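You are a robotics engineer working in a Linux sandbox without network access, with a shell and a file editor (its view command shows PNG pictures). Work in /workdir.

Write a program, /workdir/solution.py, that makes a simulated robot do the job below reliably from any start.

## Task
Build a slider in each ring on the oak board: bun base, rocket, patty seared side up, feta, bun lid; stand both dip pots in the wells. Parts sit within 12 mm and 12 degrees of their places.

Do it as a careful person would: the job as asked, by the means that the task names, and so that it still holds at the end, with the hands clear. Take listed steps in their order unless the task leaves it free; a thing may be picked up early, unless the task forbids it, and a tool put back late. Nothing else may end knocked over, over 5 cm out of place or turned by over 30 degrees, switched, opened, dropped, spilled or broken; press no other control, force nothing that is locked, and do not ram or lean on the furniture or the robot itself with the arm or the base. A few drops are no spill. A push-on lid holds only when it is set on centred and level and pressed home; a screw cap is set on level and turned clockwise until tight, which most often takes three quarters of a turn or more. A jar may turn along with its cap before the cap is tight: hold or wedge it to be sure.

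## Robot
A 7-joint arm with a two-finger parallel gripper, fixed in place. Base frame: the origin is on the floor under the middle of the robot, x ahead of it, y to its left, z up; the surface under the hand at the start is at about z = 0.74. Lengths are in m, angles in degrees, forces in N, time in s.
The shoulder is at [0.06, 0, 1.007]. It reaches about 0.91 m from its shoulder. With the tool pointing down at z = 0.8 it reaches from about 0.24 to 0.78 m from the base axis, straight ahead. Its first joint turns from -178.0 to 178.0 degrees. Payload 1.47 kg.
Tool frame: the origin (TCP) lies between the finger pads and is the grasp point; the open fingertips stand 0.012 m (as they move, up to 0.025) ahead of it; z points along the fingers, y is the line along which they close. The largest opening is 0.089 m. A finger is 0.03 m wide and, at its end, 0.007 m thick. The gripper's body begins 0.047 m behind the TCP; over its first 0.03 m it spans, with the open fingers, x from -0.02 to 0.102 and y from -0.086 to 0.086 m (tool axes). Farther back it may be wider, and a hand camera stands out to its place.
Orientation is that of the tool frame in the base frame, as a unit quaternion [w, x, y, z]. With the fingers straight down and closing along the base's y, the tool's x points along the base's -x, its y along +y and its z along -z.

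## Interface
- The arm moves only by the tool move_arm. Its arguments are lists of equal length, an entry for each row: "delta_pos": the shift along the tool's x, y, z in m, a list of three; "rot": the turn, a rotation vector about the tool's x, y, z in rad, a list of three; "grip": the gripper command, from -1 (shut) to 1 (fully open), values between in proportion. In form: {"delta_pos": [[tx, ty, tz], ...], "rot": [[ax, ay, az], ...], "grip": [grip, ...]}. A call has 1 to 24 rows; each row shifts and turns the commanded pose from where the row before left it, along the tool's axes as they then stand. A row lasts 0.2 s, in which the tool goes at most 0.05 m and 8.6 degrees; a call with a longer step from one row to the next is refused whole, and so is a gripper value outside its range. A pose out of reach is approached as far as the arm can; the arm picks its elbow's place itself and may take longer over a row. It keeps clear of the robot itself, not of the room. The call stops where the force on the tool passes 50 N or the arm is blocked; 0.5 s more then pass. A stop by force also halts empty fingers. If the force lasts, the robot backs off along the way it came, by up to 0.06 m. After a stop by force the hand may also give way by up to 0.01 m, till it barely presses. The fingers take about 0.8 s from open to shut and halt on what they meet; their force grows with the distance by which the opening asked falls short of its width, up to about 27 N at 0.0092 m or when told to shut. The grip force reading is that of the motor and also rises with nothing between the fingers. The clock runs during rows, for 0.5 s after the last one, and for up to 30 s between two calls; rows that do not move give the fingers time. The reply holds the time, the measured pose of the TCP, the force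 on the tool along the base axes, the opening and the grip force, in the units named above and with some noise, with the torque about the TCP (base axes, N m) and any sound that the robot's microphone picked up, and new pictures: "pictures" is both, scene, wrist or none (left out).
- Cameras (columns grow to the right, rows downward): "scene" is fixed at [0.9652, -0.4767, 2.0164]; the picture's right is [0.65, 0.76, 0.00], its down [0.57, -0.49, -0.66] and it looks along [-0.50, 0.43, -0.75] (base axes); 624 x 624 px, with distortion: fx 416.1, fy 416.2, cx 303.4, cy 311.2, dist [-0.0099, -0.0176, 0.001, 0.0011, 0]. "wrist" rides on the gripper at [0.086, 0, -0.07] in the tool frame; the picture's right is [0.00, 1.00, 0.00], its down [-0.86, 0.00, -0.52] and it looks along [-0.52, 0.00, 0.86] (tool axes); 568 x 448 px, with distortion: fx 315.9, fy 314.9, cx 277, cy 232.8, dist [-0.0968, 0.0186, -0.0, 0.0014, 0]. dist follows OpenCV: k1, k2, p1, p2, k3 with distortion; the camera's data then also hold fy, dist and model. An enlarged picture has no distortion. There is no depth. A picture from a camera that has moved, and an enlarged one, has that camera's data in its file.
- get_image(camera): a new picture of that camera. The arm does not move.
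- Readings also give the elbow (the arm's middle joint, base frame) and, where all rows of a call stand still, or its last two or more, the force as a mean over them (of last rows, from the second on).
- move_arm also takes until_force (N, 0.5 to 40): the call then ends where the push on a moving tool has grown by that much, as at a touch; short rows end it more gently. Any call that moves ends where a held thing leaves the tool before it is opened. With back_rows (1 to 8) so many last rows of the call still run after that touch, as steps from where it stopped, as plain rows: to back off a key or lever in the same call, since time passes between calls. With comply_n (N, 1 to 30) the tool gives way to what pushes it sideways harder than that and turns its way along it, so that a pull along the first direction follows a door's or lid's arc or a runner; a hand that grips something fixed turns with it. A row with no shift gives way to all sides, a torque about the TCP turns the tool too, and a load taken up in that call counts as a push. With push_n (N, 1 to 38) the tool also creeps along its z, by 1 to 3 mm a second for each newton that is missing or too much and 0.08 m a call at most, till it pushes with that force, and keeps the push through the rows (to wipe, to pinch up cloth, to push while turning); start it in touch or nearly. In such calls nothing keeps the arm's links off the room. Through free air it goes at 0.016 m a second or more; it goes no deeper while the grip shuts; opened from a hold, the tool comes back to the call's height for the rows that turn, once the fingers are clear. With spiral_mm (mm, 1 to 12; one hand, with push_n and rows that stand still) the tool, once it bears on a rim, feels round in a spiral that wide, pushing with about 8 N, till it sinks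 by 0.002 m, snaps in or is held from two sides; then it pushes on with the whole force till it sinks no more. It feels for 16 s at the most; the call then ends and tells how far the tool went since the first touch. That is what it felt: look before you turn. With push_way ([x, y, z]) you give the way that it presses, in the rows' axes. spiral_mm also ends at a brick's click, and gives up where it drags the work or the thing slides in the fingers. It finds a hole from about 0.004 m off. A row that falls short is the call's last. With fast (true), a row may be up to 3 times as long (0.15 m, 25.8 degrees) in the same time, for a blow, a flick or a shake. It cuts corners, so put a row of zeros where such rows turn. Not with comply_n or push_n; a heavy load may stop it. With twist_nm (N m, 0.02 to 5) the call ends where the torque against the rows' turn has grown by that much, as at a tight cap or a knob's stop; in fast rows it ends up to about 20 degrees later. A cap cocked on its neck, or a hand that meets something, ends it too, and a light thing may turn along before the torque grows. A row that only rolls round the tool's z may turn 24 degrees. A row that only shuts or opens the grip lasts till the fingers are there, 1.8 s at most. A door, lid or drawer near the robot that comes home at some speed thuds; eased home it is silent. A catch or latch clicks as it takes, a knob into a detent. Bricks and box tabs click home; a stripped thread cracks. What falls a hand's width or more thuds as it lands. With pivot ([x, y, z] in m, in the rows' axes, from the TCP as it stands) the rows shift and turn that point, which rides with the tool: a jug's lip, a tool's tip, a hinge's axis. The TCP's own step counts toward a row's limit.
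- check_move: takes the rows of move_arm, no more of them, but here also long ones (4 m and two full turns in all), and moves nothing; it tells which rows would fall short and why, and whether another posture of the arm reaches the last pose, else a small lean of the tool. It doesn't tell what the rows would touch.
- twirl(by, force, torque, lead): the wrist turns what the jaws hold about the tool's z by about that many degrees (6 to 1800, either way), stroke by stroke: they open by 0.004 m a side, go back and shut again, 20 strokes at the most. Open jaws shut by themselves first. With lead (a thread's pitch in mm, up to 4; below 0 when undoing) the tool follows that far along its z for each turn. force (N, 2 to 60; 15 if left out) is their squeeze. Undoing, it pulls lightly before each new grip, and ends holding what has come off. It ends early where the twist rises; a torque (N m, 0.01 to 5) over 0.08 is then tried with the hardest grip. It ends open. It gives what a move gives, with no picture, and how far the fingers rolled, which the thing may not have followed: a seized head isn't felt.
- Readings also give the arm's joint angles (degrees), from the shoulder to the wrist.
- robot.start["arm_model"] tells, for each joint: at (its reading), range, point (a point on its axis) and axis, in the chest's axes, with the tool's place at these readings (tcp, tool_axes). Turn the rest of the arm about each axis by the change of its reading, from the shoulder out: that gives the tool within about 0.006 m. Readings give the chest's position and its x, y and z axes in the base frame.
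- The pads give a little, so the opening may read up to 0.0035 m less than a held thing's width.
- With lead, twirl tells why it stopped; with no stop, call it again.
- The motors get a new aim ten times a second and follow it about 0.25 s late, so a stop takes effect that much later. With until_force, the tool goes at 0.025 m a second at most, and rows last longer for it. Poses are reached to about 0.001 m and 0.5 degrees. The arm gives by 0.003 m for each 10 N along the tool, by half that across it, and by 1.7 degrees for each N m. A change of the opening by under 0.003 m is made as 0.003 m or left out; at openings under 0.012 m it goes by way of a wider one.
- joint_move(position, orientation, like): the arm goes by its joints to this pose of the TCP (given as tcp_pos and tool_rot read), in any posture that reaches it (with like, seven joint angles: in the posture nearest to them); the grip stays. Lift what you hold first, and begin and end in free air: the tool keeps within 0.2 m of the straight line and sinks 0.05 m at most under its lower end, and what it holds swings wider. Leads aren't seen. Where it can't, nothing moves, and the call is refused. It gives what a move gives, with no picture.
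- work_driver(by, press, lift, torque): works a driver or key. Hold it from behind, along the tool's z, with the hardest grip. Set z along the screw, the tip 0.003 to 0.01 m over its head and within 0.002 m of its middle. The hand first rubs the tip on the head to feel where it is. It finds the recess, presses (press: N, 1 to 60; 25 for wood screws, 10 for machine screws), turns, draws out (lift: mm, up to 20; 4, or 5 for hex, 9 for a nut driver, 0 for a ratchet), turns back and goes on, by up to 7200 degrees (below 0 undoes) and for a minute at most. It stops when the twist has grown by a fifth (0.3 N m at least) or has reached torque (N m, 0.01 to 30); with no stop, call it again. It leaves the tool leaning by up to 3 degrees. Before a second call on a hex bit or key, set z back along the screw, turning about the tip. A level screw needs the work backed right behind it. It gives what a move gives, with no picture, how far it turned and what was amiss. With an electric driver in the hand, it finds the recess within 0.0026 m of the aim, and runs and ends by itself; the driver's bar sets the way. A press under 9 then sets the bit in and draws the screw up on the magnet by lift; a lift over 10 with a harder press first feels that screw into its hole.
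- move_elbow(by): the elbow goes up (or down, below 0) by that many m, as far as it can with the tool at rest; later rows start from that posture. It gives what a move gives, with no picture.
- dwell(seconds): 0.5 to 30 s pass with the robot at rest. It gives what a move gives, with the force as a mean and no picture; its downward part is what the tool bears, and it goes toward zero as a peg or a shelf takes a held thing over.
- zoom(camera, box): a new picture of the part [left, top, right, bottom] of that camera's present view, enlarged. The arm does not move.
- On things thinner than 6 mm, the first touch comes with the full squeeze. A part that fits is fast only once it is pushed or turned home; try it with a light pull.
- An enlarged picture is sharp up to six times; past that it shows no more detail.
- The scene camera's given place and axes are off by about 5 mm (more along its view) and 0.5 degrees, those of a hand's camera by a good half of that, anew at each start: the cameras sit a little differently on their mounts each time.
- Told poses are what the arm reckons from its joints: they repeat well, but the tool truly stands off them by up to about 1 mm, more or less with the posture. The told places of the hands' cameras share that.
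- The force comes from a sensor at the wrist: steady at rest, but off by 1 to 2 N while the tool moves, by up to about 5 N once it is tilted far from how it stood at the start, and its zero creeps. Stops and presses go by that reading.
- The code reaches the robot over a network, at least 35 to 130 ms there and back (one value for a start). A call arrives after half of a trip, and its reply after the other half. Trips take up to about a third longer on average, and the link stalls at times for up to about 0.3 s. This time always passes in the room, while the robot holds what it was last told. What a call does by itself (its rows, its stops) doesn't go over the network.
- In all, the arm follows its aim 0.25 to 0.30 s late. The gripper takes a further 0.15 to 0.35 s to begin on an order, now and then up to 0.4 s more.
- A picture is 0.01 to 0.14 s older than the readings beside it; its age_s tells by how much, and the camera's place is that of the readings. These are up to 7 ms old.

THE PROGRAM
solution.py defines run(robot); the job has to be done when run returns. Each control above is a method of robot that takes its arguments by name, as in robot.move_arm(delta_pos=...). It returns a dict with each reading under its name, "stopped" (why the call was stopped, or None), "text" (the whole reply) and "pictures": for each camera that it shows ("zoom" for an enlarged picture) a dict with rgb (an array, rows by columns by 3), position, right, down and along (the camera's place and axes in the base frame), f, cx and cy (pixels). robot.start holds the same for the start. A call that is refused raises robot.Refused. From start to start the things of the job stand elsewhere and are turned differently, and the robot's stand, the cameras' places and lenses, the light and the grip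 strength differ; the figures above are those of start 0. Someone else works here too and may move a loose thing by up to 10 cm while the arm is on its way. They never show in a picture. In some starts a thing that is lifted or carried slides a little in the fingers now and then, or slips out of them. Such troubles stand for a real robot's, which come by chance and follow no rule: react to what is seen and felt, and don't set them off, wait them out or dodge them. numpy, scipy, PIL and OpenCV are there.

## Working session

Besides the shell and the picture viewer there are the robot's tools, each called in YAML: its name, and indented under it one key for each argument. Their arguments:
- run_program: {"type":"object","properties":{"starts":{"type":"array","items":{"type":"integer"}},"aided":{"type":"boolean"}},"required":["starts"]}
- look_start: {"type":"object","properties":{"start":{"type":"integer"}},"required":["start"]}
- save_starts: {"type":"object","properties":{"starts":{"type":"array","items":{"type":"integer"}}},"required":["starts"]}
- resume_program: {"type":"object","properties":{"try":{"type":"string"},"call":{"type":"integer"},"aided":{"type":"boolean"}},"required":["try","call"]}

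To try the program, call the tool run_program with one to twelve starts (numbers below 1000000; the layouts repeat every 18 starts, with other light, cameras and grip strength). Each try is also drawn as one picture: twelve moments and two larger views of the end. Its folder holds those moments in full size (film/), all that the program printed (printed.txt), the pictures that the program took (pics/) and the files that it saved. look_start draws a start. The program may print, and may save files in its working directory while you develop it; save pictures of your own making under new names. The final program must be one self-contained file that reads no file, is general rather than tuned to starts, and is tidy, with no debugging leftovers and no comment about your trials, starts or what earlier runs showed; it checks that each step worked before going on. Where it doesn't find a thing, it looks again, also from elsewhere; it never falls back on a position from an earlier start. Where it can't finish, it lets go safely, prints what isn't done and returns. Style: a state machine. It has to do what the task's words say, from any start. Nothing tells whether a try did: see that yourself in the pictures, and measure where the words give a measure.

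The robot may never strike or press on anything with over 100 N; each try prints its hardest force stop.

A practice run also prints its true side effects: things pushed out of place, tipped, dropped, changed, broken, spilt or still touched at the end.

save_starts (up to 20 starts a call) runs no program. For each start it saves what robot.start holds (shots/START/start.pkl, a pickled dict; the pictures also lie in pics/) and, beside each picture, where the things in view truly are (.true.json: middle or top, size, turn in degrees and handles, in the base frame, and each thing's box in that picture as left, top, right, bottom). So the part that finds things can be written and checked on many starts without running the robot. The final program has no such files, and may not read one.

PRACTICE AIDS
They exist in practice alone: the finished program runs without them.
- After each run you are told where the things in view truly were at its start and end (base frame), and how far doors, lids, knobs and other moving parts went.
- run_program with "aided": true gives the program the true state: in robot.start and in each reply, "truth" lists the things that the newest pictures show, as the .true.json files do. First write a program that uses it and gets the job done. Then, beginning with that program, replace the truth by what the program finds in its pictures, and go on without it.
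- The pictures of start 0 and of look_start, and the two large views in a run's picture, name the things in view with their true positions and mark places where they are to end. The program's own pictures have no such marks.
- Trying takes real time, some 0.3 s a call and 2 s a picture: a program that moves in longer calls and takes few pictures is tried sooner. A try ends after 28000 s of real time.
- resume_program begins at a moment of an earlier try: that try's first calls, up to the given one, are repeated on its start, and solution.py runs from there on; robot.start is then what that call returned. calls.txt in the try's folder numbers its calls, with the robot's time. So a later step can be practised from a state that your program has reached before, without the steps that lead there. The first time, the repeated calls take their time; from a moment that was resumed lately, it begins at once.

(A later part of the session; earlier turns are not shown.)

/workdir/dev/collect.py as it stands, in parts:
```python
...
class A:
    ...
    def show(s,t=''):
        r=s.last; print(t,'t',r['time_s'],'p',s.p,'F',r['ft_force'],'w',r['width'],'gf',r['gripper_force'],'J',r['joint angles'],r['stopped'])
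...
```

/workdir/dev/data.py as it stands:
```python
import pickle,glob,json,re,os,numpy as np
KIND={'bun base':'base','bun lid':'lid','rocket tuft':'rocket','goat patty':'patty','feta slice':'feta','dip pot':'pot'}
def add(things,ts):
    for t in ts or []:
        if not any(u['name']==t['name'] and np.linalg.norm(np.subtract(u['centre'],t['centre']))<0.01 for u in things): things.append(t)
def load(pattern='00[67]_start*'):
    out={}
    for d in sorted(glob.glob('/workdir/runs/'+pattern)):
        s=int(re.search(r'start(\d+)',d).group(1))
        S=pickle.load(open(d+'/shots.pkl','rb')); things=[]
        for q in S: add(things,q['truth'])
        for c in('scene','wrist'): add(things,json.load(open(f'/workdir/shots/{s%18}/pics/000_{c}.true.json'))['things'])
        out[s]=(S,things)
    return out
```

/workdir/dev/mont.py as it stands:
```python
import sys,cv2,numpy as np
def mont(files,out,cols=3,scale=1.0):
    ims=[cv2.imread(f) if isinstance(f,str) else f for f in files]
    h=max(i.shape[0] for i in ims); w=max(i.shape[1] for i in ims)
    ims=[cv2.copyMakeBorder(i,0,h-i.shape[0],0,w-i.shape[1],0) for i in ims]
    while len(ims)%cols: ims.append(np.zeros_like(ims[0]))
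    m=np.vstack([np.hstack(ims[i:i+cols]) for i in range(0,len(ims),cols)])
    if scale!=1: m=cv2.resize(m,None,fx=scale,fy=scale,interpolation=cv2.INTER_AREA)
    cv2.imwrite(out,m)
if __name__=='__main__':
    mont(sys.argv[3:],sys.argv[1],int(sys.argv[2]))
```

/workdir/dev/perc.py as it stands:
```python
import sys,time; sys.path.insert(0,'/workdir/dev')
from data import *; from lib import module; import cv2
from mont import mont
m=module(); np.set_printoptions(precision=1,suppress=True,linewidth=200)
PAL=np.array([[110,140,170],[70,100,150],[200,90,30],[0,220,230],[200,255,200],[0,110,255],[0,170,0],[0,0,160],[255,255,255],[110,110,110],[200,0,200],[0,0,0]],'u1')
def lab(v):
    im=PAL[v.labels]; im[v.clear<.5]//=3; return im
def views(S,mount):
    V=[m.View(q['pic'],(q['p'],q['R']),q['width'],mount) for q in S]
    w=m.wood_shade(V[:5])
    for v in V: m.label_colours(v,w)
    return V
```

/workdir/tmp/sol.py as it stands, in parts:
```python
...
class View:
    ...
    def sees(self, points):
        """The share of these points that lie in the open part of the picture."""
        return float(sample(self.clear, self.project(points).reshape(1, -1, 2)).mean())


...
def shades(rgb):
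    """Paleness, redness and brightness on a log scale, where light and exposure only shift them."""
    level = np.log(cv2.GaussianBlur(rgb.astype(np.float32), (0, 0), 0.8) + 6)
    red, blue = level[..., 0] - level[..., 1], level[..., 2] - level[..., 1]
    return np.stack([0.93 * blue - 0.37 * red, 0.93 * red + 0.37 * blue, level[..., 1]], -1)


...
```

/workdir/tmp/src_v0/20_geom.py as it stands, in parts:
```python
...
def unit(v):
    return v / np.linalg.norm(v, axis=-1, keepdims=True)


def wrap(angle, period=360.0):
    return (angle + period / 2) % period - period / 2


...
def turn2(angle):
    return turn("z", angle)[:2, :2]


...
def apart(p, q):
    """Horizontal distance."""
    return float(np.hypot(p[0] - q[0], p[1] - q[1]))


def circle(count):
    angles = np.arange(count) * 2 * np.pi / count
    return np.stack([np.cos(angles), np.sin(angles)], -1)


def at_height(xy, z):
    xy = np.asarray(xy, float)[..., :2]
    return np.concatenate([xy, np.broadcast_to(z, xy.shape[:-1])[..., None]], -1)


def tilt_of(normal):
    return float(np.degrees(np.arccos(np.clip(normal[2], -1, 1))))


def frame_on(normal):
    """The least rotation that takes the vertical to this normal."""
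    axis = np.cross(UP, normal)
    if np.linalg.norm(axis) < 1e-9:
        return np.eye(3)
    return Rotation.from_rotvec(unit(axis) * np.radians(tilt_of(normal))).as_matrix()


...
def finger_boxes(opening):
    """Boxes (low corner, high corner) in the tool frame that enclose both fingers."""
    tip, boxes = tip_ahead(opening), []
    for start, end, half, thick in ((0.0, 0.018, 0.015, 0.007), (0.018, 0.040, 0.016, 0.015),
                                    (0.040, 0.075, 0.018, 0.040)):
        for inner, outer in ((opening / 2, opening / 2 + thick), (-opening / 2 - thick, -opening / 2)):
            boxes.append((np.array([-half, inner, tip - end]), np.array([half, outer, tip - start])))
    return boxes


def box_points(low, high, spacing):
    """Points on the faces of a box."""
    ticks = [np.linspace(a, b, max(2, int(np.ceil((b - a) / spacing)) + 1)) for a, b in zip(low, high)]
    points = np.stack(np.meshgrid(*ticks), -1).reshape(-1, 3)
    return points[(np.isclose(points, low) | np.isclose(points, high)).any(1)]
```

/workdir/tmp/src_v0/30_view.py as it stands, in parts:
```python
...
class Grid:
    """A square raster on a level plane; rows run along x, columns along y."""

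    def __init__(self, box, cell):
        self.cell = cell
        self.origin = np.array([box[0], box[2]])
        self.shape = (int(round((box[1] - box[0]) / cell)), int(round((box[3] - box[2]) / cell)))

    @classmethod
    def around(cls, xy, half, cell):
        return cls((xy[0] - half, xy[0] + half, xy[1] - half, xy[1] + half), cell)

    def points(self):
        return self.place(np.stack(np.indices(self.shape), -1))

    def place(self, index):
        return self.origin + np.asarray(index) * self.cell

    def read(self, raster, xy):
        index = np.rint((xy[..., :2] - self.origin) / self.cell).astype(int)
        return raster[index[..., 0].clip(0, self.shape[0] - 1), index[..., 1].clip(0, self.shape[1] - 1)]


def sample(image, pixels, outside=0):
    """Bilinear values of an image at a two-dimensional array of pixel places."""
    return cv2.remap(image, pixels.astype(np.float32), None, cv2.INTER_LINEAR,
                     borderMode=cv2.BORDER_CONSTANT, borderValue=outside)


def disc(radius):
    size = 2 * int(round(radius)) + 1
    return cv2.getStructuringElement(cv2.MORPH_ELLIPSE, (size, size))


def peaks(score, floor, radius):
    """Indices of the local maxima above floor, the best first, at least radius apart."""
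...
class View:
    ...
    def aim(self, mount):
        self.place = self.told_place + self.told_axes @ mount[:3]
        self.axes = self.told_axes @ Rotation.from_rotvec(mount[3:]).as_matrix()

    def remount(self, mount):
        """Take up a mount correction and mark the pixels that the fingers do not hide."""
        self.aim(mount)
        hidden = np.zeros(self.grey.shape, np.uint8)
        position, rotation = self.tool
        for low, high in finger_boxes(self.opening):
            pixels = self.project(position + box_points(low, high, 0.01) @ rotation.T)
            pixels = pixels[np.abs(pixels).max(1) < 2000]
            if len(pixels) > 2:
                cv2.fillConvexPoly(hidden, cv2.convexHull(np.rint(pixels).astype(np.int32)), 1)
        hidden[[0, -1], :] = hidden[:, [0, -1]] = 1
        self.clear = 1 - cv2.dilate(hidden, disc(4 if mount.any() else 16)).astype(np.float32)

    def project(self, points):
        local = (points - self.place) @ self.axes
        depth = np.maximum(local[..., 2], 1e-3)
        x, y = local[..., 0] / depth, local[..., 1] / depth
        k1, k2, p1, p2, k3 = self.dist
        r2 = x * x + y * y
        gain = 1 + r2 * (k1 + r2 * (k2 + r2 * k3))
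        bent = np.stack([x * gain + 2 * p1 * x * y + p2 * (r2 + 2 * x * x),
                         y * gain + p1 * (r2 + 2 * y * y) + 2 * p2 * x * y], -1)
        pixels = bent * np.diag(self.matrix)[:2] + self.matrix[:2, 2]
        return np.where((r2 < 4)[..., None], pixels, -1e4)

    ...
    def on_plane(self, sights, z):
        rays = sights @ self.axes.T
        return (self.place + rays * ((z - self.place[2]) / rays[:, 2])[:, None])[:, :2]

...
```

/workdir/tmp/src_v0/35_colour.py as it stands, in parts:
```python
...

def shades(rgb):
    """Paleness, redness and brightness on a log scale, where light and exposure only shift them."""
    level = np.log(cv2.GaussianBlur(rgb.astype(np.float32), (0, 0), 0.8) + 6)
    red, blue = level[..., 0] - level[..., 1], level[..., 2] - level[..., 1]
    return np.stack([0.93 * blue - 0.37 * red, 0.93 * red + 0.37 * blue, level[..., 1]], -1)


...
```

View /workdir/tmp/m1.png

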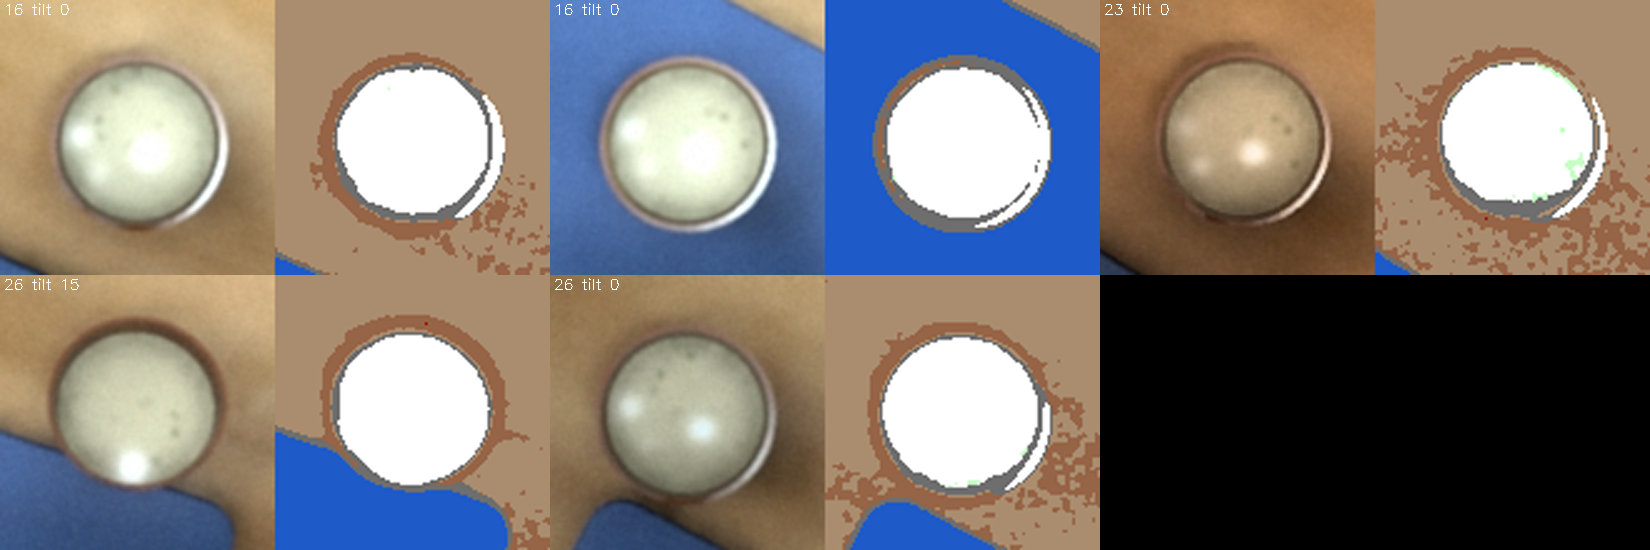

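```bash
cd /workdir && cat > src/10_head.py <<'E'
"""Build three sliders in the rings of the oak board and stand both dip pots in its wells.

The hand camera does all the looking. It is calibrated on the board's rings, the table is mapped,
and a state machine then moves one part at a time: look, grip lightly, carry low, measure the part
in the hand, set it down, look again. Lengths are in m, angles in degrees, forces in N.
"""
import copy
from collections import Counter
from dataclasses import dataclass, field, replace
from enum import Enum, auto

import cv2
import numpy as np
from scipy.optimize import least_squares, linprog
from scipy.spatial.transform import Rotation

UP = np.array([0.0, 0.0, 1.0])

# The robot.
SHOULDER = np.array([0.06, 0.0, 1.007])
WRIST_BACK, WRIST_SIDE = 0.247, 0.076       # wrist centre: behind the TCP, beside the tool's axis
UPPER_ARM, FOREARM = 0.2977, 0.3512
UPPER_ARM_KINK, FOREARM_KINK = 10.16, 12.75
FULL_OPENING = 0.089
PAD_HALF = 0.015
CAMERA_AT = np.array([0.086, 0.0, -0.07])   # tool frame
CAMERA_ALONG = np.array([-0.518, 0.0, 0.855])
DOWN_LEAN = 31                              # the lean at which the camera looks straight down

# The furniture. Rings and wells are given along and across the board, from its middle.
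TABLE_Z = 0.74
MAT_THICK = 0.008
BOARD_THICK = 0.018
BOARD_SIZE = (0.30, 0.17)
RINGS, RING_RADIUS = np.array([[-0.095, 0.035], [0.0, 0.035], [0.095, 0.035]]), 0.0318
WELLS, WELL_RADIUS = np.array([[-0.0475, -0.047], [0.0475, -0.047]]), 0.0213
WELL_DEPTH = 0.010
FOREIGN_HEIGHT, CLOTH_HEIGHT = 0.12, 0.015  # taken for things that are no part of the job
MAP_BOX = (0.0, 1.10, -0.80, 0.80)          # x from, x to, y from, y to

WOOD, OAK, BLUE, YELLOW, CRUMB, CRUST, GREEN, SEARED, WHITE, GREY, CLOTH, OTHER = range(12)
GROUND = (WOOD, OAK, BLUE, YELLOW)

# Paleness, redness and brightness against the table's wood, then the spread of paleness and of
# redness, and the spread of brightness downward (shadows) and upward.
PALETTE = {
    WOOD: (0.00, 0.00, 0.00, 0.075, 0.03, 0.45, 0.2),
    OAK: (0.00, 0.08, -0.25, 0.09, 0.03, 0.5, 0.2),
    BLUE: (0.92, -0.22, -0.27, 0.12, 0.06, 0.6, 0.2),
    YELLOW: (-0.52, -0.28, 0.20, 0.10, 0.04, 0.6, 0.2),
    CRUMB: (0.14, -0.13, 0.33, 0.06, 0.03, 0.5, 0.2),
    CRUST: (-0.30, -0.04, 0.00, 0.06, 0.035, 0.5, 0.2),
    GREEN: (-0.30, -0.56, -0.45, 0.15, 0.08, 0.8, 0.25),
    SEARED: (-0.11, 0.28, -1.00, 0.13, 0.08, 0.7, 0.2),
    WHITE: (0.33, -0.09, 0.40, 0.05, 0.035, 0.3, 0.3),
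    GREY: (0.36, -0.09, -0.60, 0.08, 0.04, 0.9, 0.3),
    CLOTH: (-0.24, 0.17, -0.25, 0.07, 0.04, 0.25, 0.2),
}


@dataclass(frozen=True)
class Kind:
    name: str
    radius: float
    height: float
    foot_radius: float
    colour: int
    outline: tuple          # heights and radii of the circles that bound what shows in that colour
    rough: float            # how far its edge strays from these circles
    tip_gap: float          # from its underside up to the fingertips
    first_ask: float        # the opening that is asked for first
    stiffness: float        # grip force for each m by which the opening is asked closer
    squeeze: tuple          # least and most grip force


BASE = Kind("bun base", 0.027, 0.016, 0.027, CRUMB, ((0.015, 0.027),), 0.003, 0.002, 0.045, 500, (2.0, 5.0))
ROCKET = Kind("rocket", 0.025, 0.010, 0.025, GREEN, ((0.003, 0.024), (0.010, 0.024)), 0.004, 0.0015, 0.0455, 1100,
              (2.0, 5.5))
PATTY = Kind("patty", 0.026, 0.018, 0.026, SEARED, ((0.017, 0.024),), 0.003, 0.002, 0.044, 600, (2.0, 5.0))
FETA = Kind("feta", 0.022, 0.011, 0.022, WHITE, ((0.011, 0.022),), 0.0015, 0.0015, 0.0415, 2000, (1.8, 5.5))
LID = Kind("bun lid", 0.027, 0.022, 0.027, CRUST, ((0.004, 0.027), (0.012, 0.027), (0.018, 0.022)), 0.003, 0.002,
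           0.045, 500, (2.0, 5.0))
POT = Kind("dip pot", 0.025, 0.036, 0.019, WHITE, ((0.031, 0.022),), 0.0015, 0.018, 0.046, 2500, (6.0, 14.0))
LAYERS = (BASE, ROCKET, PATTY, FETA, LID)
E
python3 - <<'E'
import re
p='/workdir/src/35_colour.py'; s=open(p).read()
s='\n\n'+s[s.index('def shades'):]
open(p,'w').write(s)
p='/workdir/src/30_view.py'; s=open(p).read()
a=s.index('    def remount'); b=s.index('    def project')
s=s[:a]+'''    def remount(self, mount):
        """Take up a mount correction and mark the pixels that the fingers do not hide."""
        self.aim(mount)
        self.clear = np.pad(np.ones(np.subtract(self.grey.shape, 6), np.float32), 3)
        position, rotation = self.tool
        fingers = [position + box_points(low, high, 0.01) @ rotation.T for low, high in finger_boxes(self.opening)]
        self.clear = self.without(fingers, 4 if mount.any() else 16).clear

    def without(self, bodies, margin=2):
        """This view with convex bodies, each given by points, blanked out."""
        hidden = np.zeros(self.grey.shape, np.uint8)
        for points in bodies:
            pixels = self.project(points)
            pixels = pixels[np.abs(pixels).max(1) < 2000]
            if len(pixels) > 2:
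                cv2.fillConvexPoly(hidden, cv2.convexHull(np.rint(pixels).astype(np.int32)), 1)
        view = copy.copy(self)
        view.clear = self.clear * (1 - cv2.dilate(hidden, disc(margin)))
        return view

    def mask(self, colours):
        return np.isin(self.labels, colours).astype(np.float32)

'''+s[b:]
s=s.replace('''    @classmethod
    def around(cls, xy, half, cell):
        return cls((xy[0] - half, xy[0] + half, xy[1] - half, xy[1] + half), cell)

''','')
open(p,'w').write(s)
p='/workdir/src/20_geom.py'; s=open(p).read()
s=s.replace("(0.040, 0.075, 0.018, 0.040))","(0.040, 0.075, 0.018, 0.030))")
open(p,'w').write(s)
E
cat > src/40_board.py <<'E'


# ---------------------------------------------------------------------------------------- board and mats

@dataclass
class Slab:
    """A rectangular board or mat that lies on the table."""
    middle: np.ndarray
    yaw: float
    top: float
    size: tuple = BOARD_SIZE

    def place(self, local):
        return self.middle + np.asarray(local) @ turn2(self.yaw).T

    def covers(self, xy, margin=0.0):
        local = (xy[..., :2] - self.middle) @ turn2(self.yaw)
        return (np.abs(local) <= np.array(self.size) / 2 + margin).all(-1)


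def colour_share(views, points, colour, heights):
    """Of the views that show bare ground at these places, the share that shows this colour; else NaN."""
    hits, looks = np.zeros((2,) + points.shape[:2], np.float32)
    for view in views:
        pixels = [view.project(at_height(points, z)) for z in heights]
        hits += np.min([sample(view.mask([colour]) * view.clear, p) for p in pixels], 0)
        looks += np.min([sample(view.mask(GROUND) * view.clear, p) for p in pixels], 0)
    return np.where(looks > 0.5, hits / np.maximum(looks, 0.5), np.nan)


def largest_blob(mask):
    """Indices of the cells of the largest connected patch."""
    count, labels, stats, _ = cv2.connectedComponentsWithStats(mask.astype(np.uint8))
    return np.argwhere(labels == 1 + stats[1:, cv2.CC_STAT_AREA].argmax()) if count > 1 else np.zeros((0, 2), int)


def find_mat(views, colour):
    """The mat of this colour, or None."""
    grid, top = Grid(MAP_BOX, 0.002), TABLE_Z + MAT_THICK
    mask = (colour_share(views, grid.points(), colour, (TABLE_Z, top)) > 0.5).astype(np.uint8)
    cells = largest_blob(cv2.morphologyEx(mask, cv2.MORPH_OPEN, disc(3)))
    if len(cells) * grid.cell ** 2 < 0.01:
        return None
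    middle, size, yaw = cv2.minAreaRect(cells.astype(np.float32))
    return Slab(grid.place(middle), yaw, top, tuple(np.array(size) * grid.cell))


def find_board(views, top):
    """The best oak rectangle of the board's size, turned so that the rings lie right, or None."""
    grid, best = Grid(MAP_BOX, 0.004), (0.0, None)
    votes = np.nan_to_num(colour_share(views, grid.points(), OAK, (top,)) - 0.5).astype(np.float32)
    offsets = (np.stack(np.indices((101, 101)), -1) - 50) * grid.cell
    for yaw in range(0, 180, 2):
        slab = Slab(np.zeros(2), yaw, top)
        kernel = 2.0 * slab.covers(offsets) - slab.covers(offsets, 0.02)
        _, score, _, index = cv2.minMaxLoc(cv2.filter2D(votes, -1, kernel / np.abs(kernel).sum()))
        if score > best[0]:
            best = (score, Slab(grid.place(index[::-1]), yaw, top))
    if best[0] < 0.2:
        return None
    return max((best[1], replace(best[1], yaw=best[1].yaw - 180)), key=lambda board: sum(
        len(ring_line(view, centre, top, 0.010)[1]) for view in views for centre in board.place(RINGS)))


def radial_profiles(view, centre, z, radii):
    """Brightness along the spokes of a level circle, and which spokes are in view."""
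    pixels = view.project(at_height(centre + SPOKES[:, None] * radii[None, :, None], z))
    return cv2.GaussianBlur(sample(view.grey, pixels), (7, 1), 1.5), sample(view.clear, pixels).min(1) > 0.99


def ring_line(view, centre, z, reach):
    """The spokes on which a ring's dark line shows within reach of its place, and how far out of place."""
    step, side = 0.00025, 10
    offsets = np.arange(-reach - side * step, reach + (side + 0.5) * step, step)
    profile, seen = radial_profiles(view, centre, z, RING_RADIUS + offsets)
    inner, middle, outer = profile[:, :-2 * side], profile[:, side:-side], profile[:, 2 * side:]
    best = (inner + outer - 2 * middle).argmax(1)
    depth = (np.minimum(inner, outer) - middle)[np.arange(len(best)), best]
    good = seen & (depth > 0.04) & (best > 0) & (best < middle.shape[1] - 1)
    return SPOKES[good], offsets[best[good] + side]


def well_rim(view, centre, z, reach):
    """The spokes on which a well's rim shows within reach of its place, and how far out of place."""
    offsets = np.arange(-reach, reach + 1e-6, 0.00025)
    profile, seen = radial_profiles(view, centre, z, WELL_RADIUS + offsets)
    rise = np.gradient(profile, axis=1)
    best = rise.argmax(1)
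    good = seen & (rise.max(1) > 0.01) & (best > 0) & (best < len(offsets) - 1)
    return SPOKES[good], offsets[best[good]]


def calibrate(views, board, mount, mount_spread):
    """Fit the camera's mount and the board's pose to the rings. Returns both, or None for a poor fit."""
    x = np.concatenate([mount, board.middle, [board.yaw, board.top]])
    expected = x.copy()
    spread = np.array([0.005] * 3 + [0.008] * 3 + [1e3] * 3 + [0.003]) * mount_spread

    def errors(x, lines):
        centres = Slab(x[6:8], x[8], x[9]).place(RINGS)
        for view in views:
            view.aim(x[:6])
        misfit = [np.linalg.norm(view.on_plane(sights, x[9]) - centres[ring], axis=1) - RING_RADIUS
                  for view, ring, sights in lines]
        return np.concatenate(misfit + [0.001 * (x - expected) / spread])

    for reach in (0.012, 0.004, 0.002):
        lines = []
        for view in views:
            for ring, centre in enumerate(board.place(RINGS)):
                spokes, offsets = ring_line(view, centre, board.top, reach)
                if len(offsets) >= 8:
                    points = at_height(centre + spokes * (RING_RADIUS + offsets)[:, None], board.top)
                    lines.append((view, ring, view.sights(view.project(points))))
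        if sum(len(line[2]) for line in lines) < 100:
            return None
        x = least_squares(errors, x, loss="soft_l1", f_scale=reach / 4, x_scale=[1] * 8 + [500, 1], args=(lines,)).x
        misfit = np.median(np.abs(errors(x, lines)))
        board = Slab(x[6:8], x[8], x[9])
    return (x[:6], board) if misfit < 0.001 else None
E
cat >> src/20_geom.py <<'E'


SPOKES = circle(48)
E
cat > src/50_parts.py <<'E'


# ---------------------------------------------------------------------------------------- the parts

@dataclass(eq=False)
class Part:
    kind: Kind
    foot: np.ndarray        # the middle of its underside
    axes: np.ndarray = field(default_factory=lambda: np.eye(3))

    def point(self, local):
        return self.foot + np.asarray(local) @ self.axes.T

    def body(self, margin=0.0):
        """Points round its lower and its upper edge."""
        ring = circle(16) * (self.kind.radius + margin)
        return self.point(np.vstack([at_height(ring, 0.0), at_height(ring, self.kind.height)]))

    def tops(self, xy, margin):
        """The height of its upper face over these places, and zero beside it."""
        middle, normal = self.point(self.kind.height * UP), self.axes[:, 2]
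        over = np.linalg.norm(xy - (middle + self.foot)[:2] / 2, axis=-1) < self.kind.radius + margin
        return np.where(over, middle[2] - (xy - middle[:2]) @ normal[:2] / normal[2], 0.0)


def outline(view, part, colours, reach):
    """The spokes on which the part's colour ends within reach of its expected edge, how far out of
    place, and the number of spokes in view."""
    eye = (view.place - part.foot) @ part.axes
    heights, radii = np.array(part.kind.outline).T
    widest = ((radii - (SPOKES @ eye[:2])[:, None]) / (eye[2] - heights)).argmax(1)
    offsets = np.linspace(-reach, reach, 49)
    spokes = SPOKES[:, None] * (radii[widest, None] + offsets)[..., None]
    pixels = view.project(part.point(at_height(spokes, heights[widest, None])))
    clear = sample(view.clear, pixels)
    last = np.cumsum((2 * sample(view.mask(colours), pixels) - 1) * clear, 1).argmax(1)
    around = np.clip(last[:, None] + np.arange(-3, 5), 0, len(offsets) - 1)
    good = (last > 1) & (last < len(offsets) - 3) & (np.take_along_axis(clear, around, 1).min(1) > 0.99)
    seen = good | (clear[:, 20:29].min(1) > 0.99)
    return SPOKES[good], (offsets[last[good]] + offsets[last[good] + 1]) / 2, int(seen.sum())


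def fit_shift(spokes, offsets, rough):
    """The shift of a circle that best explains its edge's offsets, and the misfit that is left."""
    terms, x = at_height(spokes, 1.0), np.zeros(3)
    for width in (8, 4, 2, 1, 1, 1):
        weights = 1 / (1 + ((offsets - terms @ x) / (width * rough)) ** 2) ** 2
        x = np.linalg.solve(terms.T * weights @ terms + np.diag([0.1, 0.1, 2.0]), terms.T * weights @ offsets)
    return x[:2], offsets - spokes @ x[:2]


def fit_part(views, part, colours, reach):
    """The part, shifted in its own plane to fit the views, and how well it fits, from 0 to 1."""
    for narrowed in (reach, 0.008):
        spokes, offsets, seen = zip(*(outline(view, part, colours, narrowed) for view in views))
        shift, misfit = fit_shift(np.vstack(spokes), np.concatenate(offsets), part.kind.rough)
        part = replace(part, foot=part.point([*shift, 0.0]))
    return part, float(np.exp(-0.5 * (misfit / part.kind.rough) ** 2).sum() / max(sum(seen), len(SPOKES) / 2))


def colour_spots(view, kind):
    """Places where the view shows a patch of the kind's colour and size with some bare ground round it."""
    grid = Grid(MAP_BOX, 0.004)
    pixels = view.project(at_height(grid.points(), TABLE_Z + MAT_THICK + kind.outline[-1][0]))
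    colour, ground = (sample(view.mask(colours) * view.clear, pixels) for colours in ([kind.colour], GROUND))
    reach = np.hypot(*(np.indices((25, 25)) - 12)) * grid.cell / kind.radius
    inner, outer = (ring / ring.sum() for ring in (reach < 0.9, (reach > 1.25) & (reach < 1.7)))
    score = cv2.filter2D(colour, -1, inner - outer) * (cv2.filter2D(ground, -1, outer) > 0.25)
    return [grid.place(index) for index in peaks(score, 0.45, 7)]
E
cat > src/55_table.py <<'E'


# ---------------------------------------------------------------------------------------- the table

class Table:
    """What stands where: the board, the mats, the parts and whatever else an overview shows."""

    def __init__(self, views, board, seats):
        self.board, self.seats = board, seats
        self.mats = [mat for mat in (find_mat(views, BLUE), find_mat(views, YELLOW)) if mat]
        self.loose = []
        self.loose = self.find_parts(views)
        self.grid = Grid(MAP_BOX, 0.004)
        self.surface, self.foreign = self.map_rest(views)

    def placed(self):
        return [part for seat in self.seats for part in seat.parts]

    def map_rest(self, views):
        """Rasters of the table's extent and of the heights of foreign things on it."""
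        points = self.grid.points()
        pixels = [view.project(at_height(points, TABLE_Z)) for view in views]
        ground, cloth = (np.max([sample(view.mask(colours) * view.clear, p) for view, p in zip(views, pixels)], 0) > 0.5
                         for colours in (GROUND, [CLOTH]))
        cells = largest_blob(cv2.morphologyEx(ground.astype(np.uint8), cv2.MORPH_OPEN, disc(3)))
        surface = cv2.fillConvexPoly(np.zeros(self.grid.shape, np.uint8), cv2.convexHull(cells[:, ::-1].astype(np.int32)), 1)
        other = cv2.erode(surface, disc(2)) * ~ground * (self.heights(points, self.loose + self.placed(), 0.015) <= TABLE_Z)
        tall, low = (cv2.dilate(cv2.morphologyEx(mask, cv2.MORPH_OPEN, disc(3)), disc(3)) for mask in (other * ~cloth, other))
        return surface > 0, TABLE_Z + np.maximum(FOREIGN_HEIGHT * tall, CLOTH_HEIGHT * low)

    def heights(self, xy, parts, margin=0.0):
        """The height of the table, the slabs and these parts, all widened by margin, at these places."""
        xy = xy[..., :2]
        z = np.full(xy.shape[:-1], TABLE_Z)
        for slab in self.mats + [self.board]:
            z = np.where(slab.covers(xy, margin), np.maximum(z, slab.top), z)
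        for part in parts:
            z = np.maximum(z, part.tops(xy, margin))
        return z

    def rest(self, kind, xy, margin=0.001):
        """The pose in which a part comes to rest with its middle over this place."""
        offsets = np.vstack([circle(24) * r for r in np.linspace(0.002, kind.foot_radius, 12)])
        z = self.heights(xy + offsets, self.placed(), margin)
        slope, level = np.zeros(2), z.max()
        if z.min() < level:
            *slope, level = linprog([0, 0, 1], -at_height(offsets, 1.0), -z, bounds=(None, None)).x
        return Part(kind, at_height(xy, level), frame_on(unit(np.append(np.negative(slope), 1.0))))

    def locate(self, views, kind, xy):
        """The loose part of this kind that the views show near this place, and how well it fits."""
        part = Part(kind, at_height(xy, self.heights(xy, self.placed())))
        for reach in (0.016, 0.010, 0.008):
            part, fit = fit_part(views, part, [kind.colour], reach)
            if fit < 0.1:
                break
            face = part.point(kind.outline[-1][0] * UP)
            part = self.rest(kind, part.point(kind.height / 2 * UP)[:2])
            part = self.rest(kind, (face - kind.outline[-1][0] * part.axes[:, 2])[:2]) if False else part
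        return part, fit

    def find_parts(self, views):
        """The loose parts that the views show."""
        views = [view.without([part.body(0.002) for part in self.placed()]) for view in views]
        found = []
        for kind in LAYERS + (POT,):
            tried = []
            for xy in (xy for view in views for xy in colour_spots(view, kind)):
                if all(apart(xy, other) > 0.012 for other in tried):
                    tried.append(xy)
                    found.append(self.locate(views, kind, xy))
        parts = []
        for part, fit in sorted(found, key=lambda entry: -entry[1]):
            if fit > 0.45 and all(apart(part.foot, other.foot) > 0.025 for other in parts):
                parts.append(part)
        return parts
E
python3 - <<'E'
p='/workdir/src/55_table.py'; s=open(p).read()
a=s.index('    def rest('); b=s.index('    def find_parts')
s=s[:a]+'''    def rest(self, kind, xy, margin=0.0):
        """The pose in which a part comes to rest with the middle of its underside over this place."""
        offsets = np.vstack([circle(24) * r for r in np.linspace(0.001, kind.foot_radius, 14)])
        z = self.heights(xy + offsets, self.placed(), margin)
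        slope, level = np.zeros(2), z.max()
        if z.min() < level:
            *slope, level = linprog([0, 0, 1], -at_height(offsets, 1.0), -z, bounds=(None, None)).x
        return Part(kind, at_height(xy, level), frame_on(unit(np.append(np.negative(slope), 1.0))))

    def locate(self, views, kind, xy):
        """The loose part of this kind that the views show near this place, and how well it fits."""
        part, fit = fit_part(views, Part(kind, at_height(xy, self.heights(xy, self.placed()))), [kind.colour], 0.016)
        if fit > 0.1:
            part, fit = fit_part(views, self.rest(kind, part.foot[:2]), [kind.colour], 0.012)
            if tilt_of(part.axes[:, 2]) > 1:
                settled = self.rest(kind, part.point(kind.height / 2 * UP)[:2])
                part, fit = fit_part(views, settled, [kind.colour], 0.012)
        return part, fit

'''+s[b:]
open(p,'w').write(s)
E
cat > tmp/h.py <<'E'
import sys; sys.path.insert(0,'/workdir/dev')
from perc import *
D=load(); out={}
K={'base':m.BASE,'lid':m.LID,'rocket':m.ROCKET,'patty':m.PATTY,'feta':m.FETA,'pot':m.POT}
for s,(S,T) in D.items():
    t0=time.time()
    V=views([q for q in S if q['tag'] in('survey','board')],np.zeros(6))
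    b=m.find_board(V[:5],0.758); bt=[t for t in T if t['name'].startswith('oak')][0]
    e0=(b.middle-bt['centre'][:2])*1e3; y0=m.wrap(b.yaw-bt['yaw'])
    mount,b=m.calibrate(V,b,np.zeros(6),1.0)
    for v in V: v.remount(mount)
    t1=time.time(); tb=m.Table(V[:5],b,[]); t2=time.time()
    out[s]=(mount,b.middle,b.yaw,b.top)
    print(s,'board',e0,y0,'->',(b.middle-bt['centre'][:2])*1e3,'%.1f z %.1f'%(m.wrap(b.yaw-bt['yaw']),1e3*(b.top-.758)),'t %.1f %.1f'%(t1-t0,t2-t1),end=' ')
    for mt in tb.mats:
        tt=[t for t in T if t['name'] in('bun board','filling board') and m.apart(t['centre'],mt.middle)<.05]
        print(np.sort(mt.size)*1e3,*[((mt.middle-t['centre'][:2])*1e3,round(m.wrap(mt.yaw-t['yaw'],90),1)) for t in tt],end=' ')
    print(len(tb.loose))
    used=set()
    for t in T:
        if t['name'] not in KIND: continue
        c=[p for p in tb.loose if m.apart(p.foot,t['centre'])<.02]
        if not c: print('   MISSED',t['name'],t['centre']); continue
        p=c[0]; used.add(p); e=(p.point(p.kind.height/2*m.UP)-t['centre'])*1e3; tl=m.tilt_of(p.axes[:,2])
        if p.kind is not K[KIND[t['name']]] or abs(e).max()>2.8 or abs(tl-t['tilt'])>4: print('   ',t['name'],p.kind.name,e,'tilt %.0f true %d'%(tl,t['tilt']))
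    for p in tb.loose:
        if p not in used: print('   EXTRA',p.kind.name,p.foot*1e3)
pickle.dump(out,open('/workdir/tmp/cal.pkl','wb'))
E
python3 tmp/h.py
```

```text
16 board [-4. -3.] 0.0 -> [-1.6 -0.1] -0.4 z -0.5 t 1.1 2.0 [178. 336.] (array([-1.,  1.]), 0.0) [260.4 260.6] (array([-0.8, -0.3]), 0.5) 17
    rocket tuft rocket [ 0.9 -2.8  1.1] tilt 16 true 16
    rocket tuft rocket [-3. -0.  0.] tilt 0 true 0
    bun lid bun lid [-0.9  2.7 -0.5] tilt 13 true 18
17 board [2. 1.] 0.0 -> [1.3 0.7] 0.3 z -0.8 t 1.1 2.0 [177.5 338.3] (array([0.4, 0.4]), 0.5) [260. 260.] (array([ 2., -0.]), 0.0) 17
3 board [3. 2.] 1.0 -> [-0.2  0.1] 0.4 z -0.4 t 1.1 2.3 [176. 338.] (array([-0.,  0.]), 0.0) [260. 264.] (array([-2., -0.]), 0.0) 17
    rocket tuft rocket [-3.4 -0.6  0. ] tilt 0 true 0
    feta slice dip pot [ 4.3  0.  13. ] tilt 0 true 0
19 board [ 0. -2.] 0.0 -> [-1.   0.4] -0.2 z 0.4 t 1.1 2.2 [176. 342.] (array([ 0., -0.]), 0.0) [258. 260.] 17
    goat patty patty [-2.9  0.1  0. ] tilt 0 true 0
    dip pot dip pot [-6.  -0.6  5.3] tilt 14 true 0
20 board [0. 5.] 1.0 -> [-0.3  1. ] -0.0 z -0.3 t 1.1 2.0 [179.4 337.7] (array([-1.2,  1.7]), 0.1) [258. 260.] (array([-2.,  1.]), 0.0) 17
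    rocket tuft rocket [-2.6  3.7  0. ] tilt 0 true 0
    goat patty patty [-0.9  2.9  0. ] tilt 0 true 0
    goat patty patty [-2.8  2.5  0. ] tilt 0 true 0
22 board [-1.  2.] 0.0 -> [-0.3 -0.2] 0.0 z 0.1 t 1.1 2.0 [176. 340.] [256. 262.] 16
    rocket tuft rocket [-3.   0.5  0. ] tilt 0 true 0
    bun lid bun lid [-2.3 -0.5 -0.2] tilt 12 true 16
   EXTRA dip pot [674.1 255.6 748. ]
23 board [ 3. -4.] 0.0 -> [-0.6 -0.8] -0.0 z -1.3 t 1.1 2.0 [176. 336.] [258. 262.] 17
25 board [1. 3.] 0.0 -> [-0.7  0.7] 0.3 z -0.5 t 1.1 1.9 [176. 336.] (array([-1., -0.]), 0.0) [258. 258.] (array([-1.,  1.]), 0.0) 18
    rocket tuft rocket [-3.6  3.1  0. ] tilt 0 true 0
    goat patty patty [-2.9  2.3  0. ] tilt 0 true 0
    feta slice feta [-1.5  3.   0.5] tilt 0 true 0
    feta slice feta [-1.6  2.9  0.5] tilt 0 true 0
    feta slice feta [-4.   3.2  0.7] tilt 13 true 13
   EXTRA rocket [ 756.4 -544.   740. ]
26 board [2. 3.] 0.0 -> [-0.1  0. ] 0.1 z 0.4 t 1.0 1.9 [176. 340.] (array([1., 0.]), 0.0) [260. 260.] (array([ 0., -0.]), 0.0) 17
   MISSED dip pot [0.635, 0.193, 0.762]
   EXTRA rocket [937.4 316.1 740. ]
27 board [-1. -0.] -1.0 -> [1.6 0.9] 0.0 z -0.8 t 1.1 2.0 [178. 336.] (array([1., 1.]), 0.0) [258. 260.] (array([2., 1.]), 0.0) 19
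    goat patty patty [0.6 3.2 0.7] tilt 12 true 14
   EXTRA feta [944.9 273.6 740. ]
   EXTRA rocket [ 809.  -545.1  740. ]
29 board [ 1. -1.] 0.0 -> [0.2 1.7] 0.0 z -2.0 t 1.1 2.0 [176. 338.] [258. 258.] 17
    feta slice dip pot [ 3.8 -1.6 13. ] tilt 0 true 0
    feta slice feta [0.4 3.1 0.5] tilt 0 true 0
30 board [ 0. -0.] -1.0 -> [-1.2  0.5] -0.3 z 0.3 t 1.1 2.3 [176. 336.] (array([-1.,  0.]), 0.0) [260. 260.] (array([ 0., -0.]), 0.0) 17
31 board [ 4. -1.] -1.0 -> [ 1.3 -1.1] -0.3 z -0.6 t 1.1 2.0 [176. 338.] (array([ 2., -0.]), 0.0) [259.2 261.9] 18
    rocket tuft rocket [ 0.6 -3.1  0. ] tilt 0 true 0
   EXTRA rocket [ 656.3 -745.   740. ]
32 board [2. 5.] 0.0 -> [-0.1  1.4] -0.3 z 0.1 t 1.2 2.1 [176. 338.] (array([0., 2.]), 0.0) [259.6 260.4] (array([-0.1,  0.6]), 0.3) 17
    bun base bun base [0.6 0.6 0. ] tilt 14 true 19
33 board [ 2. -0.] 1.0 -> [-0.6 -0.5] 0.2 z 0.6 t 1.1 2.1 [176. 338.] (array([0., 0.]), 0.0) [258. 260.] (array([-2., -0.]), 0.0) 17
    bun base bun base [-0.8 -1.7 -0.1] tilt 14 true 18
    dip pot dip pot [ 1.3 -1.4 -0.2] tilt 13 true 19
```

```bash
cd /workdir && cat > tmp/i.py <<'E'
import sys; sys.path.insert(0,'/workdir/dev')
from perc import *
D=load(); cal=pickle.load(open('/workdir/tmp/cal.pkl','rb'))
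F={'feta':[],'pot':[]}; ims={'feta':[],'pot':[]}
for s,(S,T) in D.items():
    V=views(S,cal[s][0])
    for t in T:
        k=KIND.get(t['name'])
        if k not in F: continue
        for i,v in enumerate(V):
            if i>=5 and S[i].get('target',{}).get('name')!=t['name']: continue
            p,fit=m.fit_part([v],m.Part(m.FETA,m.at_height(t['centre'][:2],.745)),[m.WHITE],0.02) if k=='feta' else m.fit_part([v],m.Part(m.POT,m.at_height(t['centre'][:2],.744)),[m.WHITE],0.02)
            if fit<.4 or v.sees(p.body(.012))<.95: continue
            c=p.point(p.kind.outline[-1][0]*m.UP); r=np.arange(.022,.04,.001)
            px=v.project(m.at_height(c[:2]+m.SPOKES[:,None]*r[None,:,None],c[2]))
            g=m.sample(v.grey,px); sh=m.sample(m.shades(v.rgb),px)
            dark=g[:,:6].min(1)-g[:,-4:].mean(1); red=sh[:,1:6,1].max(1)-np.median(m.sample(m.shades(v.rgb),v.project(m.at_height(c[:2]+m.SPOKES*.012,c[2]))[None])[0,:,1])
            bare=m.sample(v.mask((m.WOOD,m.BLUE,m.YELLOW)),px)[:,3:5].mean()
            F[k].append([i<5,np.median(dark),np.percentile(dark,70),np.median(red),bare,fit])
            if i<5 and len(ims[k])<200:
                u,w=v.project(c).astype(int)
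                if 24<u<540 and 24<w<420: ims[k].append(cv2.resize(np.hstack([v.rgb[w-24:w+24,u-24:u+24,::-1],lab(v)[w-24:w+24,u-24:u+24]]),None,fx=2.4,fy=2.4,interpolation=cv2.INTER_CUBIC))
np.set_printoptions(precision=2)
for k in F:
    a=np.array(F[k])
    for far in (1,0):
        b=a[a[:,0]==far][:,1:]; print(k,far,len(b)); print(np.percentile(b,[0,5,50,95,100],axis=0).T)
mont(ims['feta'][::6][:16]+ims['pot'][::2][:24],'/workdir/tmp/m1.png',8)
E
python3 tmp/i.py
```

```text
feta 1 106
[[-0.23 -0.2  -0.11 -0.08 -0.05]
 [-0.16 -0.14 -0.08 -0.03 -0.  ]
 [-0.09 -0.07 -0.03  0.11  0.11]
 [ 0.46  0.51  0.75  1.    1.  ]
 [ 0.47  0.65  0.9   0.94  0.97]]
feta 0 84
[[-0.39 -0.32 -0.18 -0.12 -0.1 ]
 [-0.34 -0.26 -0.12 -0.05 -0.04]
 [-0.09 -0.04 -0.03  0.11  0.12]
 [ 0.66  0.76  0.96  1.    1.  ]
 [ 0.55  0.86  0.96  0.98  0.99]]
pot 1 78
[[-0.53 -0.49 -0.39 -0.21 -0.07]
 [-0.4  -0.38 -0.27 -0.1  -0.06]
 [ 0.05  0.1   0.16  0.2   0.21]
 [ 0.16  0.2   0.32  0.53  0.89]
 [ 0.4   0.57  0.86  0.96  0.97]]
pot 0 35
[[-0.52 -0.51 -0.35 -0.12 -0.05]
 [-0.44 -0.4  -0.25 -0.05 -0.01]
 [ 0.13  0.13  0.17  0.22  0.23]
 [ 0.04  0.08  0.31  0.51  0.55]
 [ 0.45  0.58  0.76  0.96  0.97]]
```

View /workdir/tmp/m1.png

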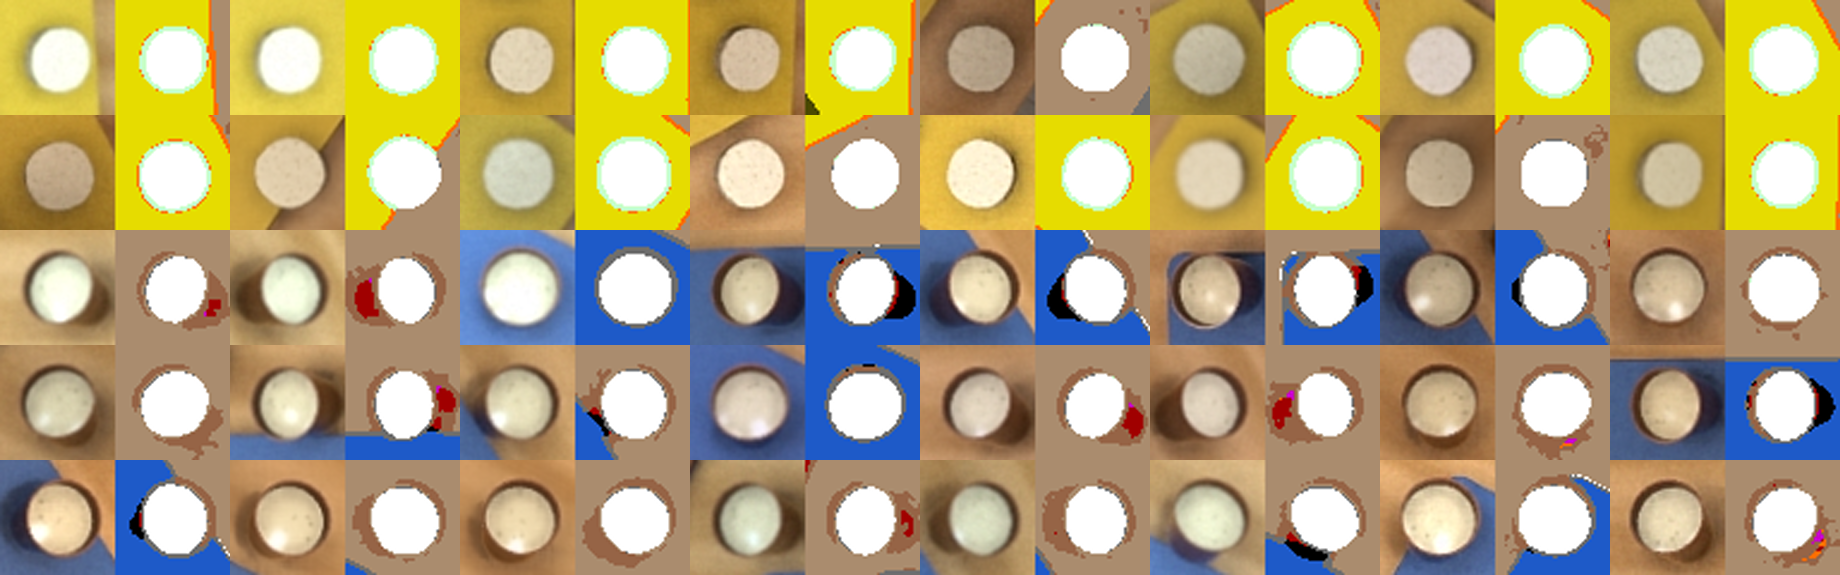

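```bash
cd /workdir && python3 - <<'E'
p='/workdir/src/10_head.py'; s=open(p).read()
s=s.replace("GREY, CLOTH, OTHER = range(12)","GREY, CLOTH, PAINT, OTHER = range(13)")
s=s.replace("    CLOTH: (-0.24, 0.17, -0.25, 0.07, 0.04, 0.25, 0.2),\n","    CLOTH: (-0.24, 0.17, -0.25, 0.07, 0.04, 0.25, 0.2),\n    PAINT: (0.25, -0.60, -0.50, 0.10, 0.10, 0.6, 0.4),\n")
s=s.replace("((0.031, 0.022),), 0.0015","((0.031, 0.022),), 0.002")
open(p,'w').write(s)
p='/workdir/src/50_parts.py'; s=open(p).read()
s=s.replace("inner - outer) * (cv2.filter2D(ground, -1, outer) > 0.25)","inner - 1.5 * outer) * (cv2.filter2D(ground, -1, outer) > 0.35)")
open(p,'w').write(s)
p='/workdir/src/40_board.py'; s=open(p).read()
s=s.replace("tuple(np.array(size) * grid.cell)","tuple((np.array(size) + 1) * grid.cell)")
open(p,'w').write(s)
p='/workdir/dev/perc.py'; s=open(p).read()
s=s.replace("[200,0,200],[0,0,0]]","[200,0,200],[120,120,0],[0,0,0]]")
s+="K={'base':m.BASE,'lid':m.LID,'rocket':m.ROCKET,'patty':m.PATTY,'feta':m.FETA,'pot':m.POT}\n"
open(p,'w').write(s)
E
cat > tmp/j.py <<'E'
import sys; sys.path.insert(0,'/workdir/dev')
from perc import *
D=load(); cal=pickle.load(open('/workdir/tmp/cal.pkl','rb'))
R={}
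for s,(S,T) in D.items():
    V=views(S,cal[s][0]); tb=m.Table(V[:9],m.Slab(*cal[s][1:]),[])
    n=m.Counter(p.kind.name for p in tb.loose); 
    if sorted(n.values())!=[2,3,3,3,3,3]: print(s,n)
    for t in T:
        if t['name'] not in KIND: continue
        k=K[KIND[t['name']]]
        for i,v in enumerate(V):
            if i>=5 and i<9: continue
            if v.sees(m.Part(k,np.array(t['centre'])-[0,0,k.height/2]).body(.008))<.99: continue
            own=S[i].get('target',{}).get('centre')==t['centre']
            p,fit=tb.locate([v],k,np.array(t['centre'][:2]))
            sp,off,seen=m.outline(v,p,[k.colour],.008)
            if len(off)<5: print('none',s,i,t['name']); continue
            e=(p.point(k.height/2*m.UP)-t['centre'])[:2]; d=(p.foot-v.place); 
            R.setdefault((k.name,'survey' if i<5 else 'own' if own else 'side'),[]).append([np.median(off)*1e3,np.std(off)*1e3,fit,np.linalg.norm(e)*1e3,e@m.unit(d[:2])*1e3])
np.set_printoptions(precision=2)
for k in sorted(R):
    a=np.array(R[k]); print('%-22s'%str(k),len(a),'grow',np.percentile(a[:,0],[5,50,95]),'sd %.1f'%np.median(a[:,1]),'fit',np.percentile(a[:,2],[0,5,50]),'err',np.percentile(a[:,3],[50,95,100]),'away %.1f'%np.median(a[:,4]))
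E
python3 tmp/j.py
```

```text
22 Counter({'bun lid': 3, 'patty': 3, 'bun base': 3, 'feta': 3, 'rocket': 3, 'dip pot': 1})
26 Counter({'bun lid': 3, 'feta': 3, 'patty': 3, 'bun base': 3, 'rocket': 3, 'dip pot': 1})
27 Counter({'dip pot': 3, 'bun base': 3, 'patty': 3, 'feta': 3, 'bun lid': 3, 'rocket': 3})
32 Counter({'bun base': 3, 'patty': 3, 'bun lid': 3, 'rocket': 3, 'dip pot': 2, 'feta': 2})
('bun base', 'own')    45 grow [-0.83 -0.17  0.5 ] sd 1.5 fit [0.59 0.84 0.88] err [1.54 3.84 5.69] away 0.1
('bun base', 'side')   103 grow [-1.15  0.17  1.28] sd 1.5 fit [0.51 0.7  0.87] err [2.43 4.93 9.76] away -1.9
('bun base', 'survey') 88 grow [-1.83 -0.17  1.44] sd 1.5 fit [0.67 0.75 0.83] err [1.82 4.01 6.22] away -0.9
('bun lid', 'own')     44 grow [-1.   -0.33  0.83] sd 1.4 fit [0.84 0.86 0.89] err [1.5  3.09 3.98] away 0.8
('bun lid', 'side')    80 grow [-1.51 -0.83  0.83] sd 1.5 fit [0.74 0.82 0.87] err [1.69 3.57 4.3 ] away 1.1
('bun lid', 'survey')  87 grow [-3.17 -2.33 -0.  ] sd 1.3 fit [0.48 0.58 0.72] err [1.46 2.86 9.87] away 0.5
('dip pot', 'own')     23 grow [-1.13 -0.17  1.33] sd 1.4 fit [0.7  0.72 0.81] err [1.5  2.38 3.11] away 0.1
('dip pot', 'side')    46 grow [-3.08 -0.5   0.29] sd 0.6 fit [0.3  0.35 0.9 ] err [ 1.59  7.58 14.98] away -1.2
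('dip pot', 'survey')  80 grow [-1.33 -0.5   0.83] sd 0.6 fit [0.46 0.67 0.93] err [1.67 3.62 8.14] away -0.9
('feta', 'own')        45 grow [-0.17 -0.17  0.5 ] sd 0.3 fit [0.88 0.9  0.96] err [1.27 2.93 3.56] away 0.5
('feta', 'side')       118 grow [-0.5  -0.    0.83] sd 0.4 fit [0.33 0.8  0.96] err [2.42 4.59 8.05] away -2.1
('feta', 'survey')     108 grow [-0.83 -0.5   1.05] sd 0.5 fit [0.33 0.66 0.88] err [2.19 4.27 6.03] away -1.9
('patty', 'own')       45 grow [-0.83 -0.5  -0.17] sd 1.2 fit [0.87 0.89 0.92] err [1.45 2.71 3.23] away 0.0
('patty', 'side')      91 grow [-1.17 -0.5  -0.17] sd 1.4 fit [0.77 0.84 0.9 ] err [1.92 4.16 6.46] away -1.7
('patty', 'survey')    103 grow [-1.83 -1.17 -0.52] sd 1.0 fit [0.69 0.8  0.89] err [2.29 4.55 6.91] away -1.8
('rocket', 'own')      44 grow [-1.83 -1.17 -0.5 ] sd 3.2 fit [0.52 0.64 0.68] err [1.55 3.17 8.44] away -0.2
('rocket', 'side')     72 grow [-3.65 -1.83 -0.83] sd 3.1 fit [0.46 0.54 0.66] err [3.5  6.   9.14] away -3.0
('rocket', 'survey')   105 grow [-4.33 -2.17 -0.7 ] sd 2.6 fit [0.39 0.52 0.66] err [2.22 6.04 9.93] away -1.7
```

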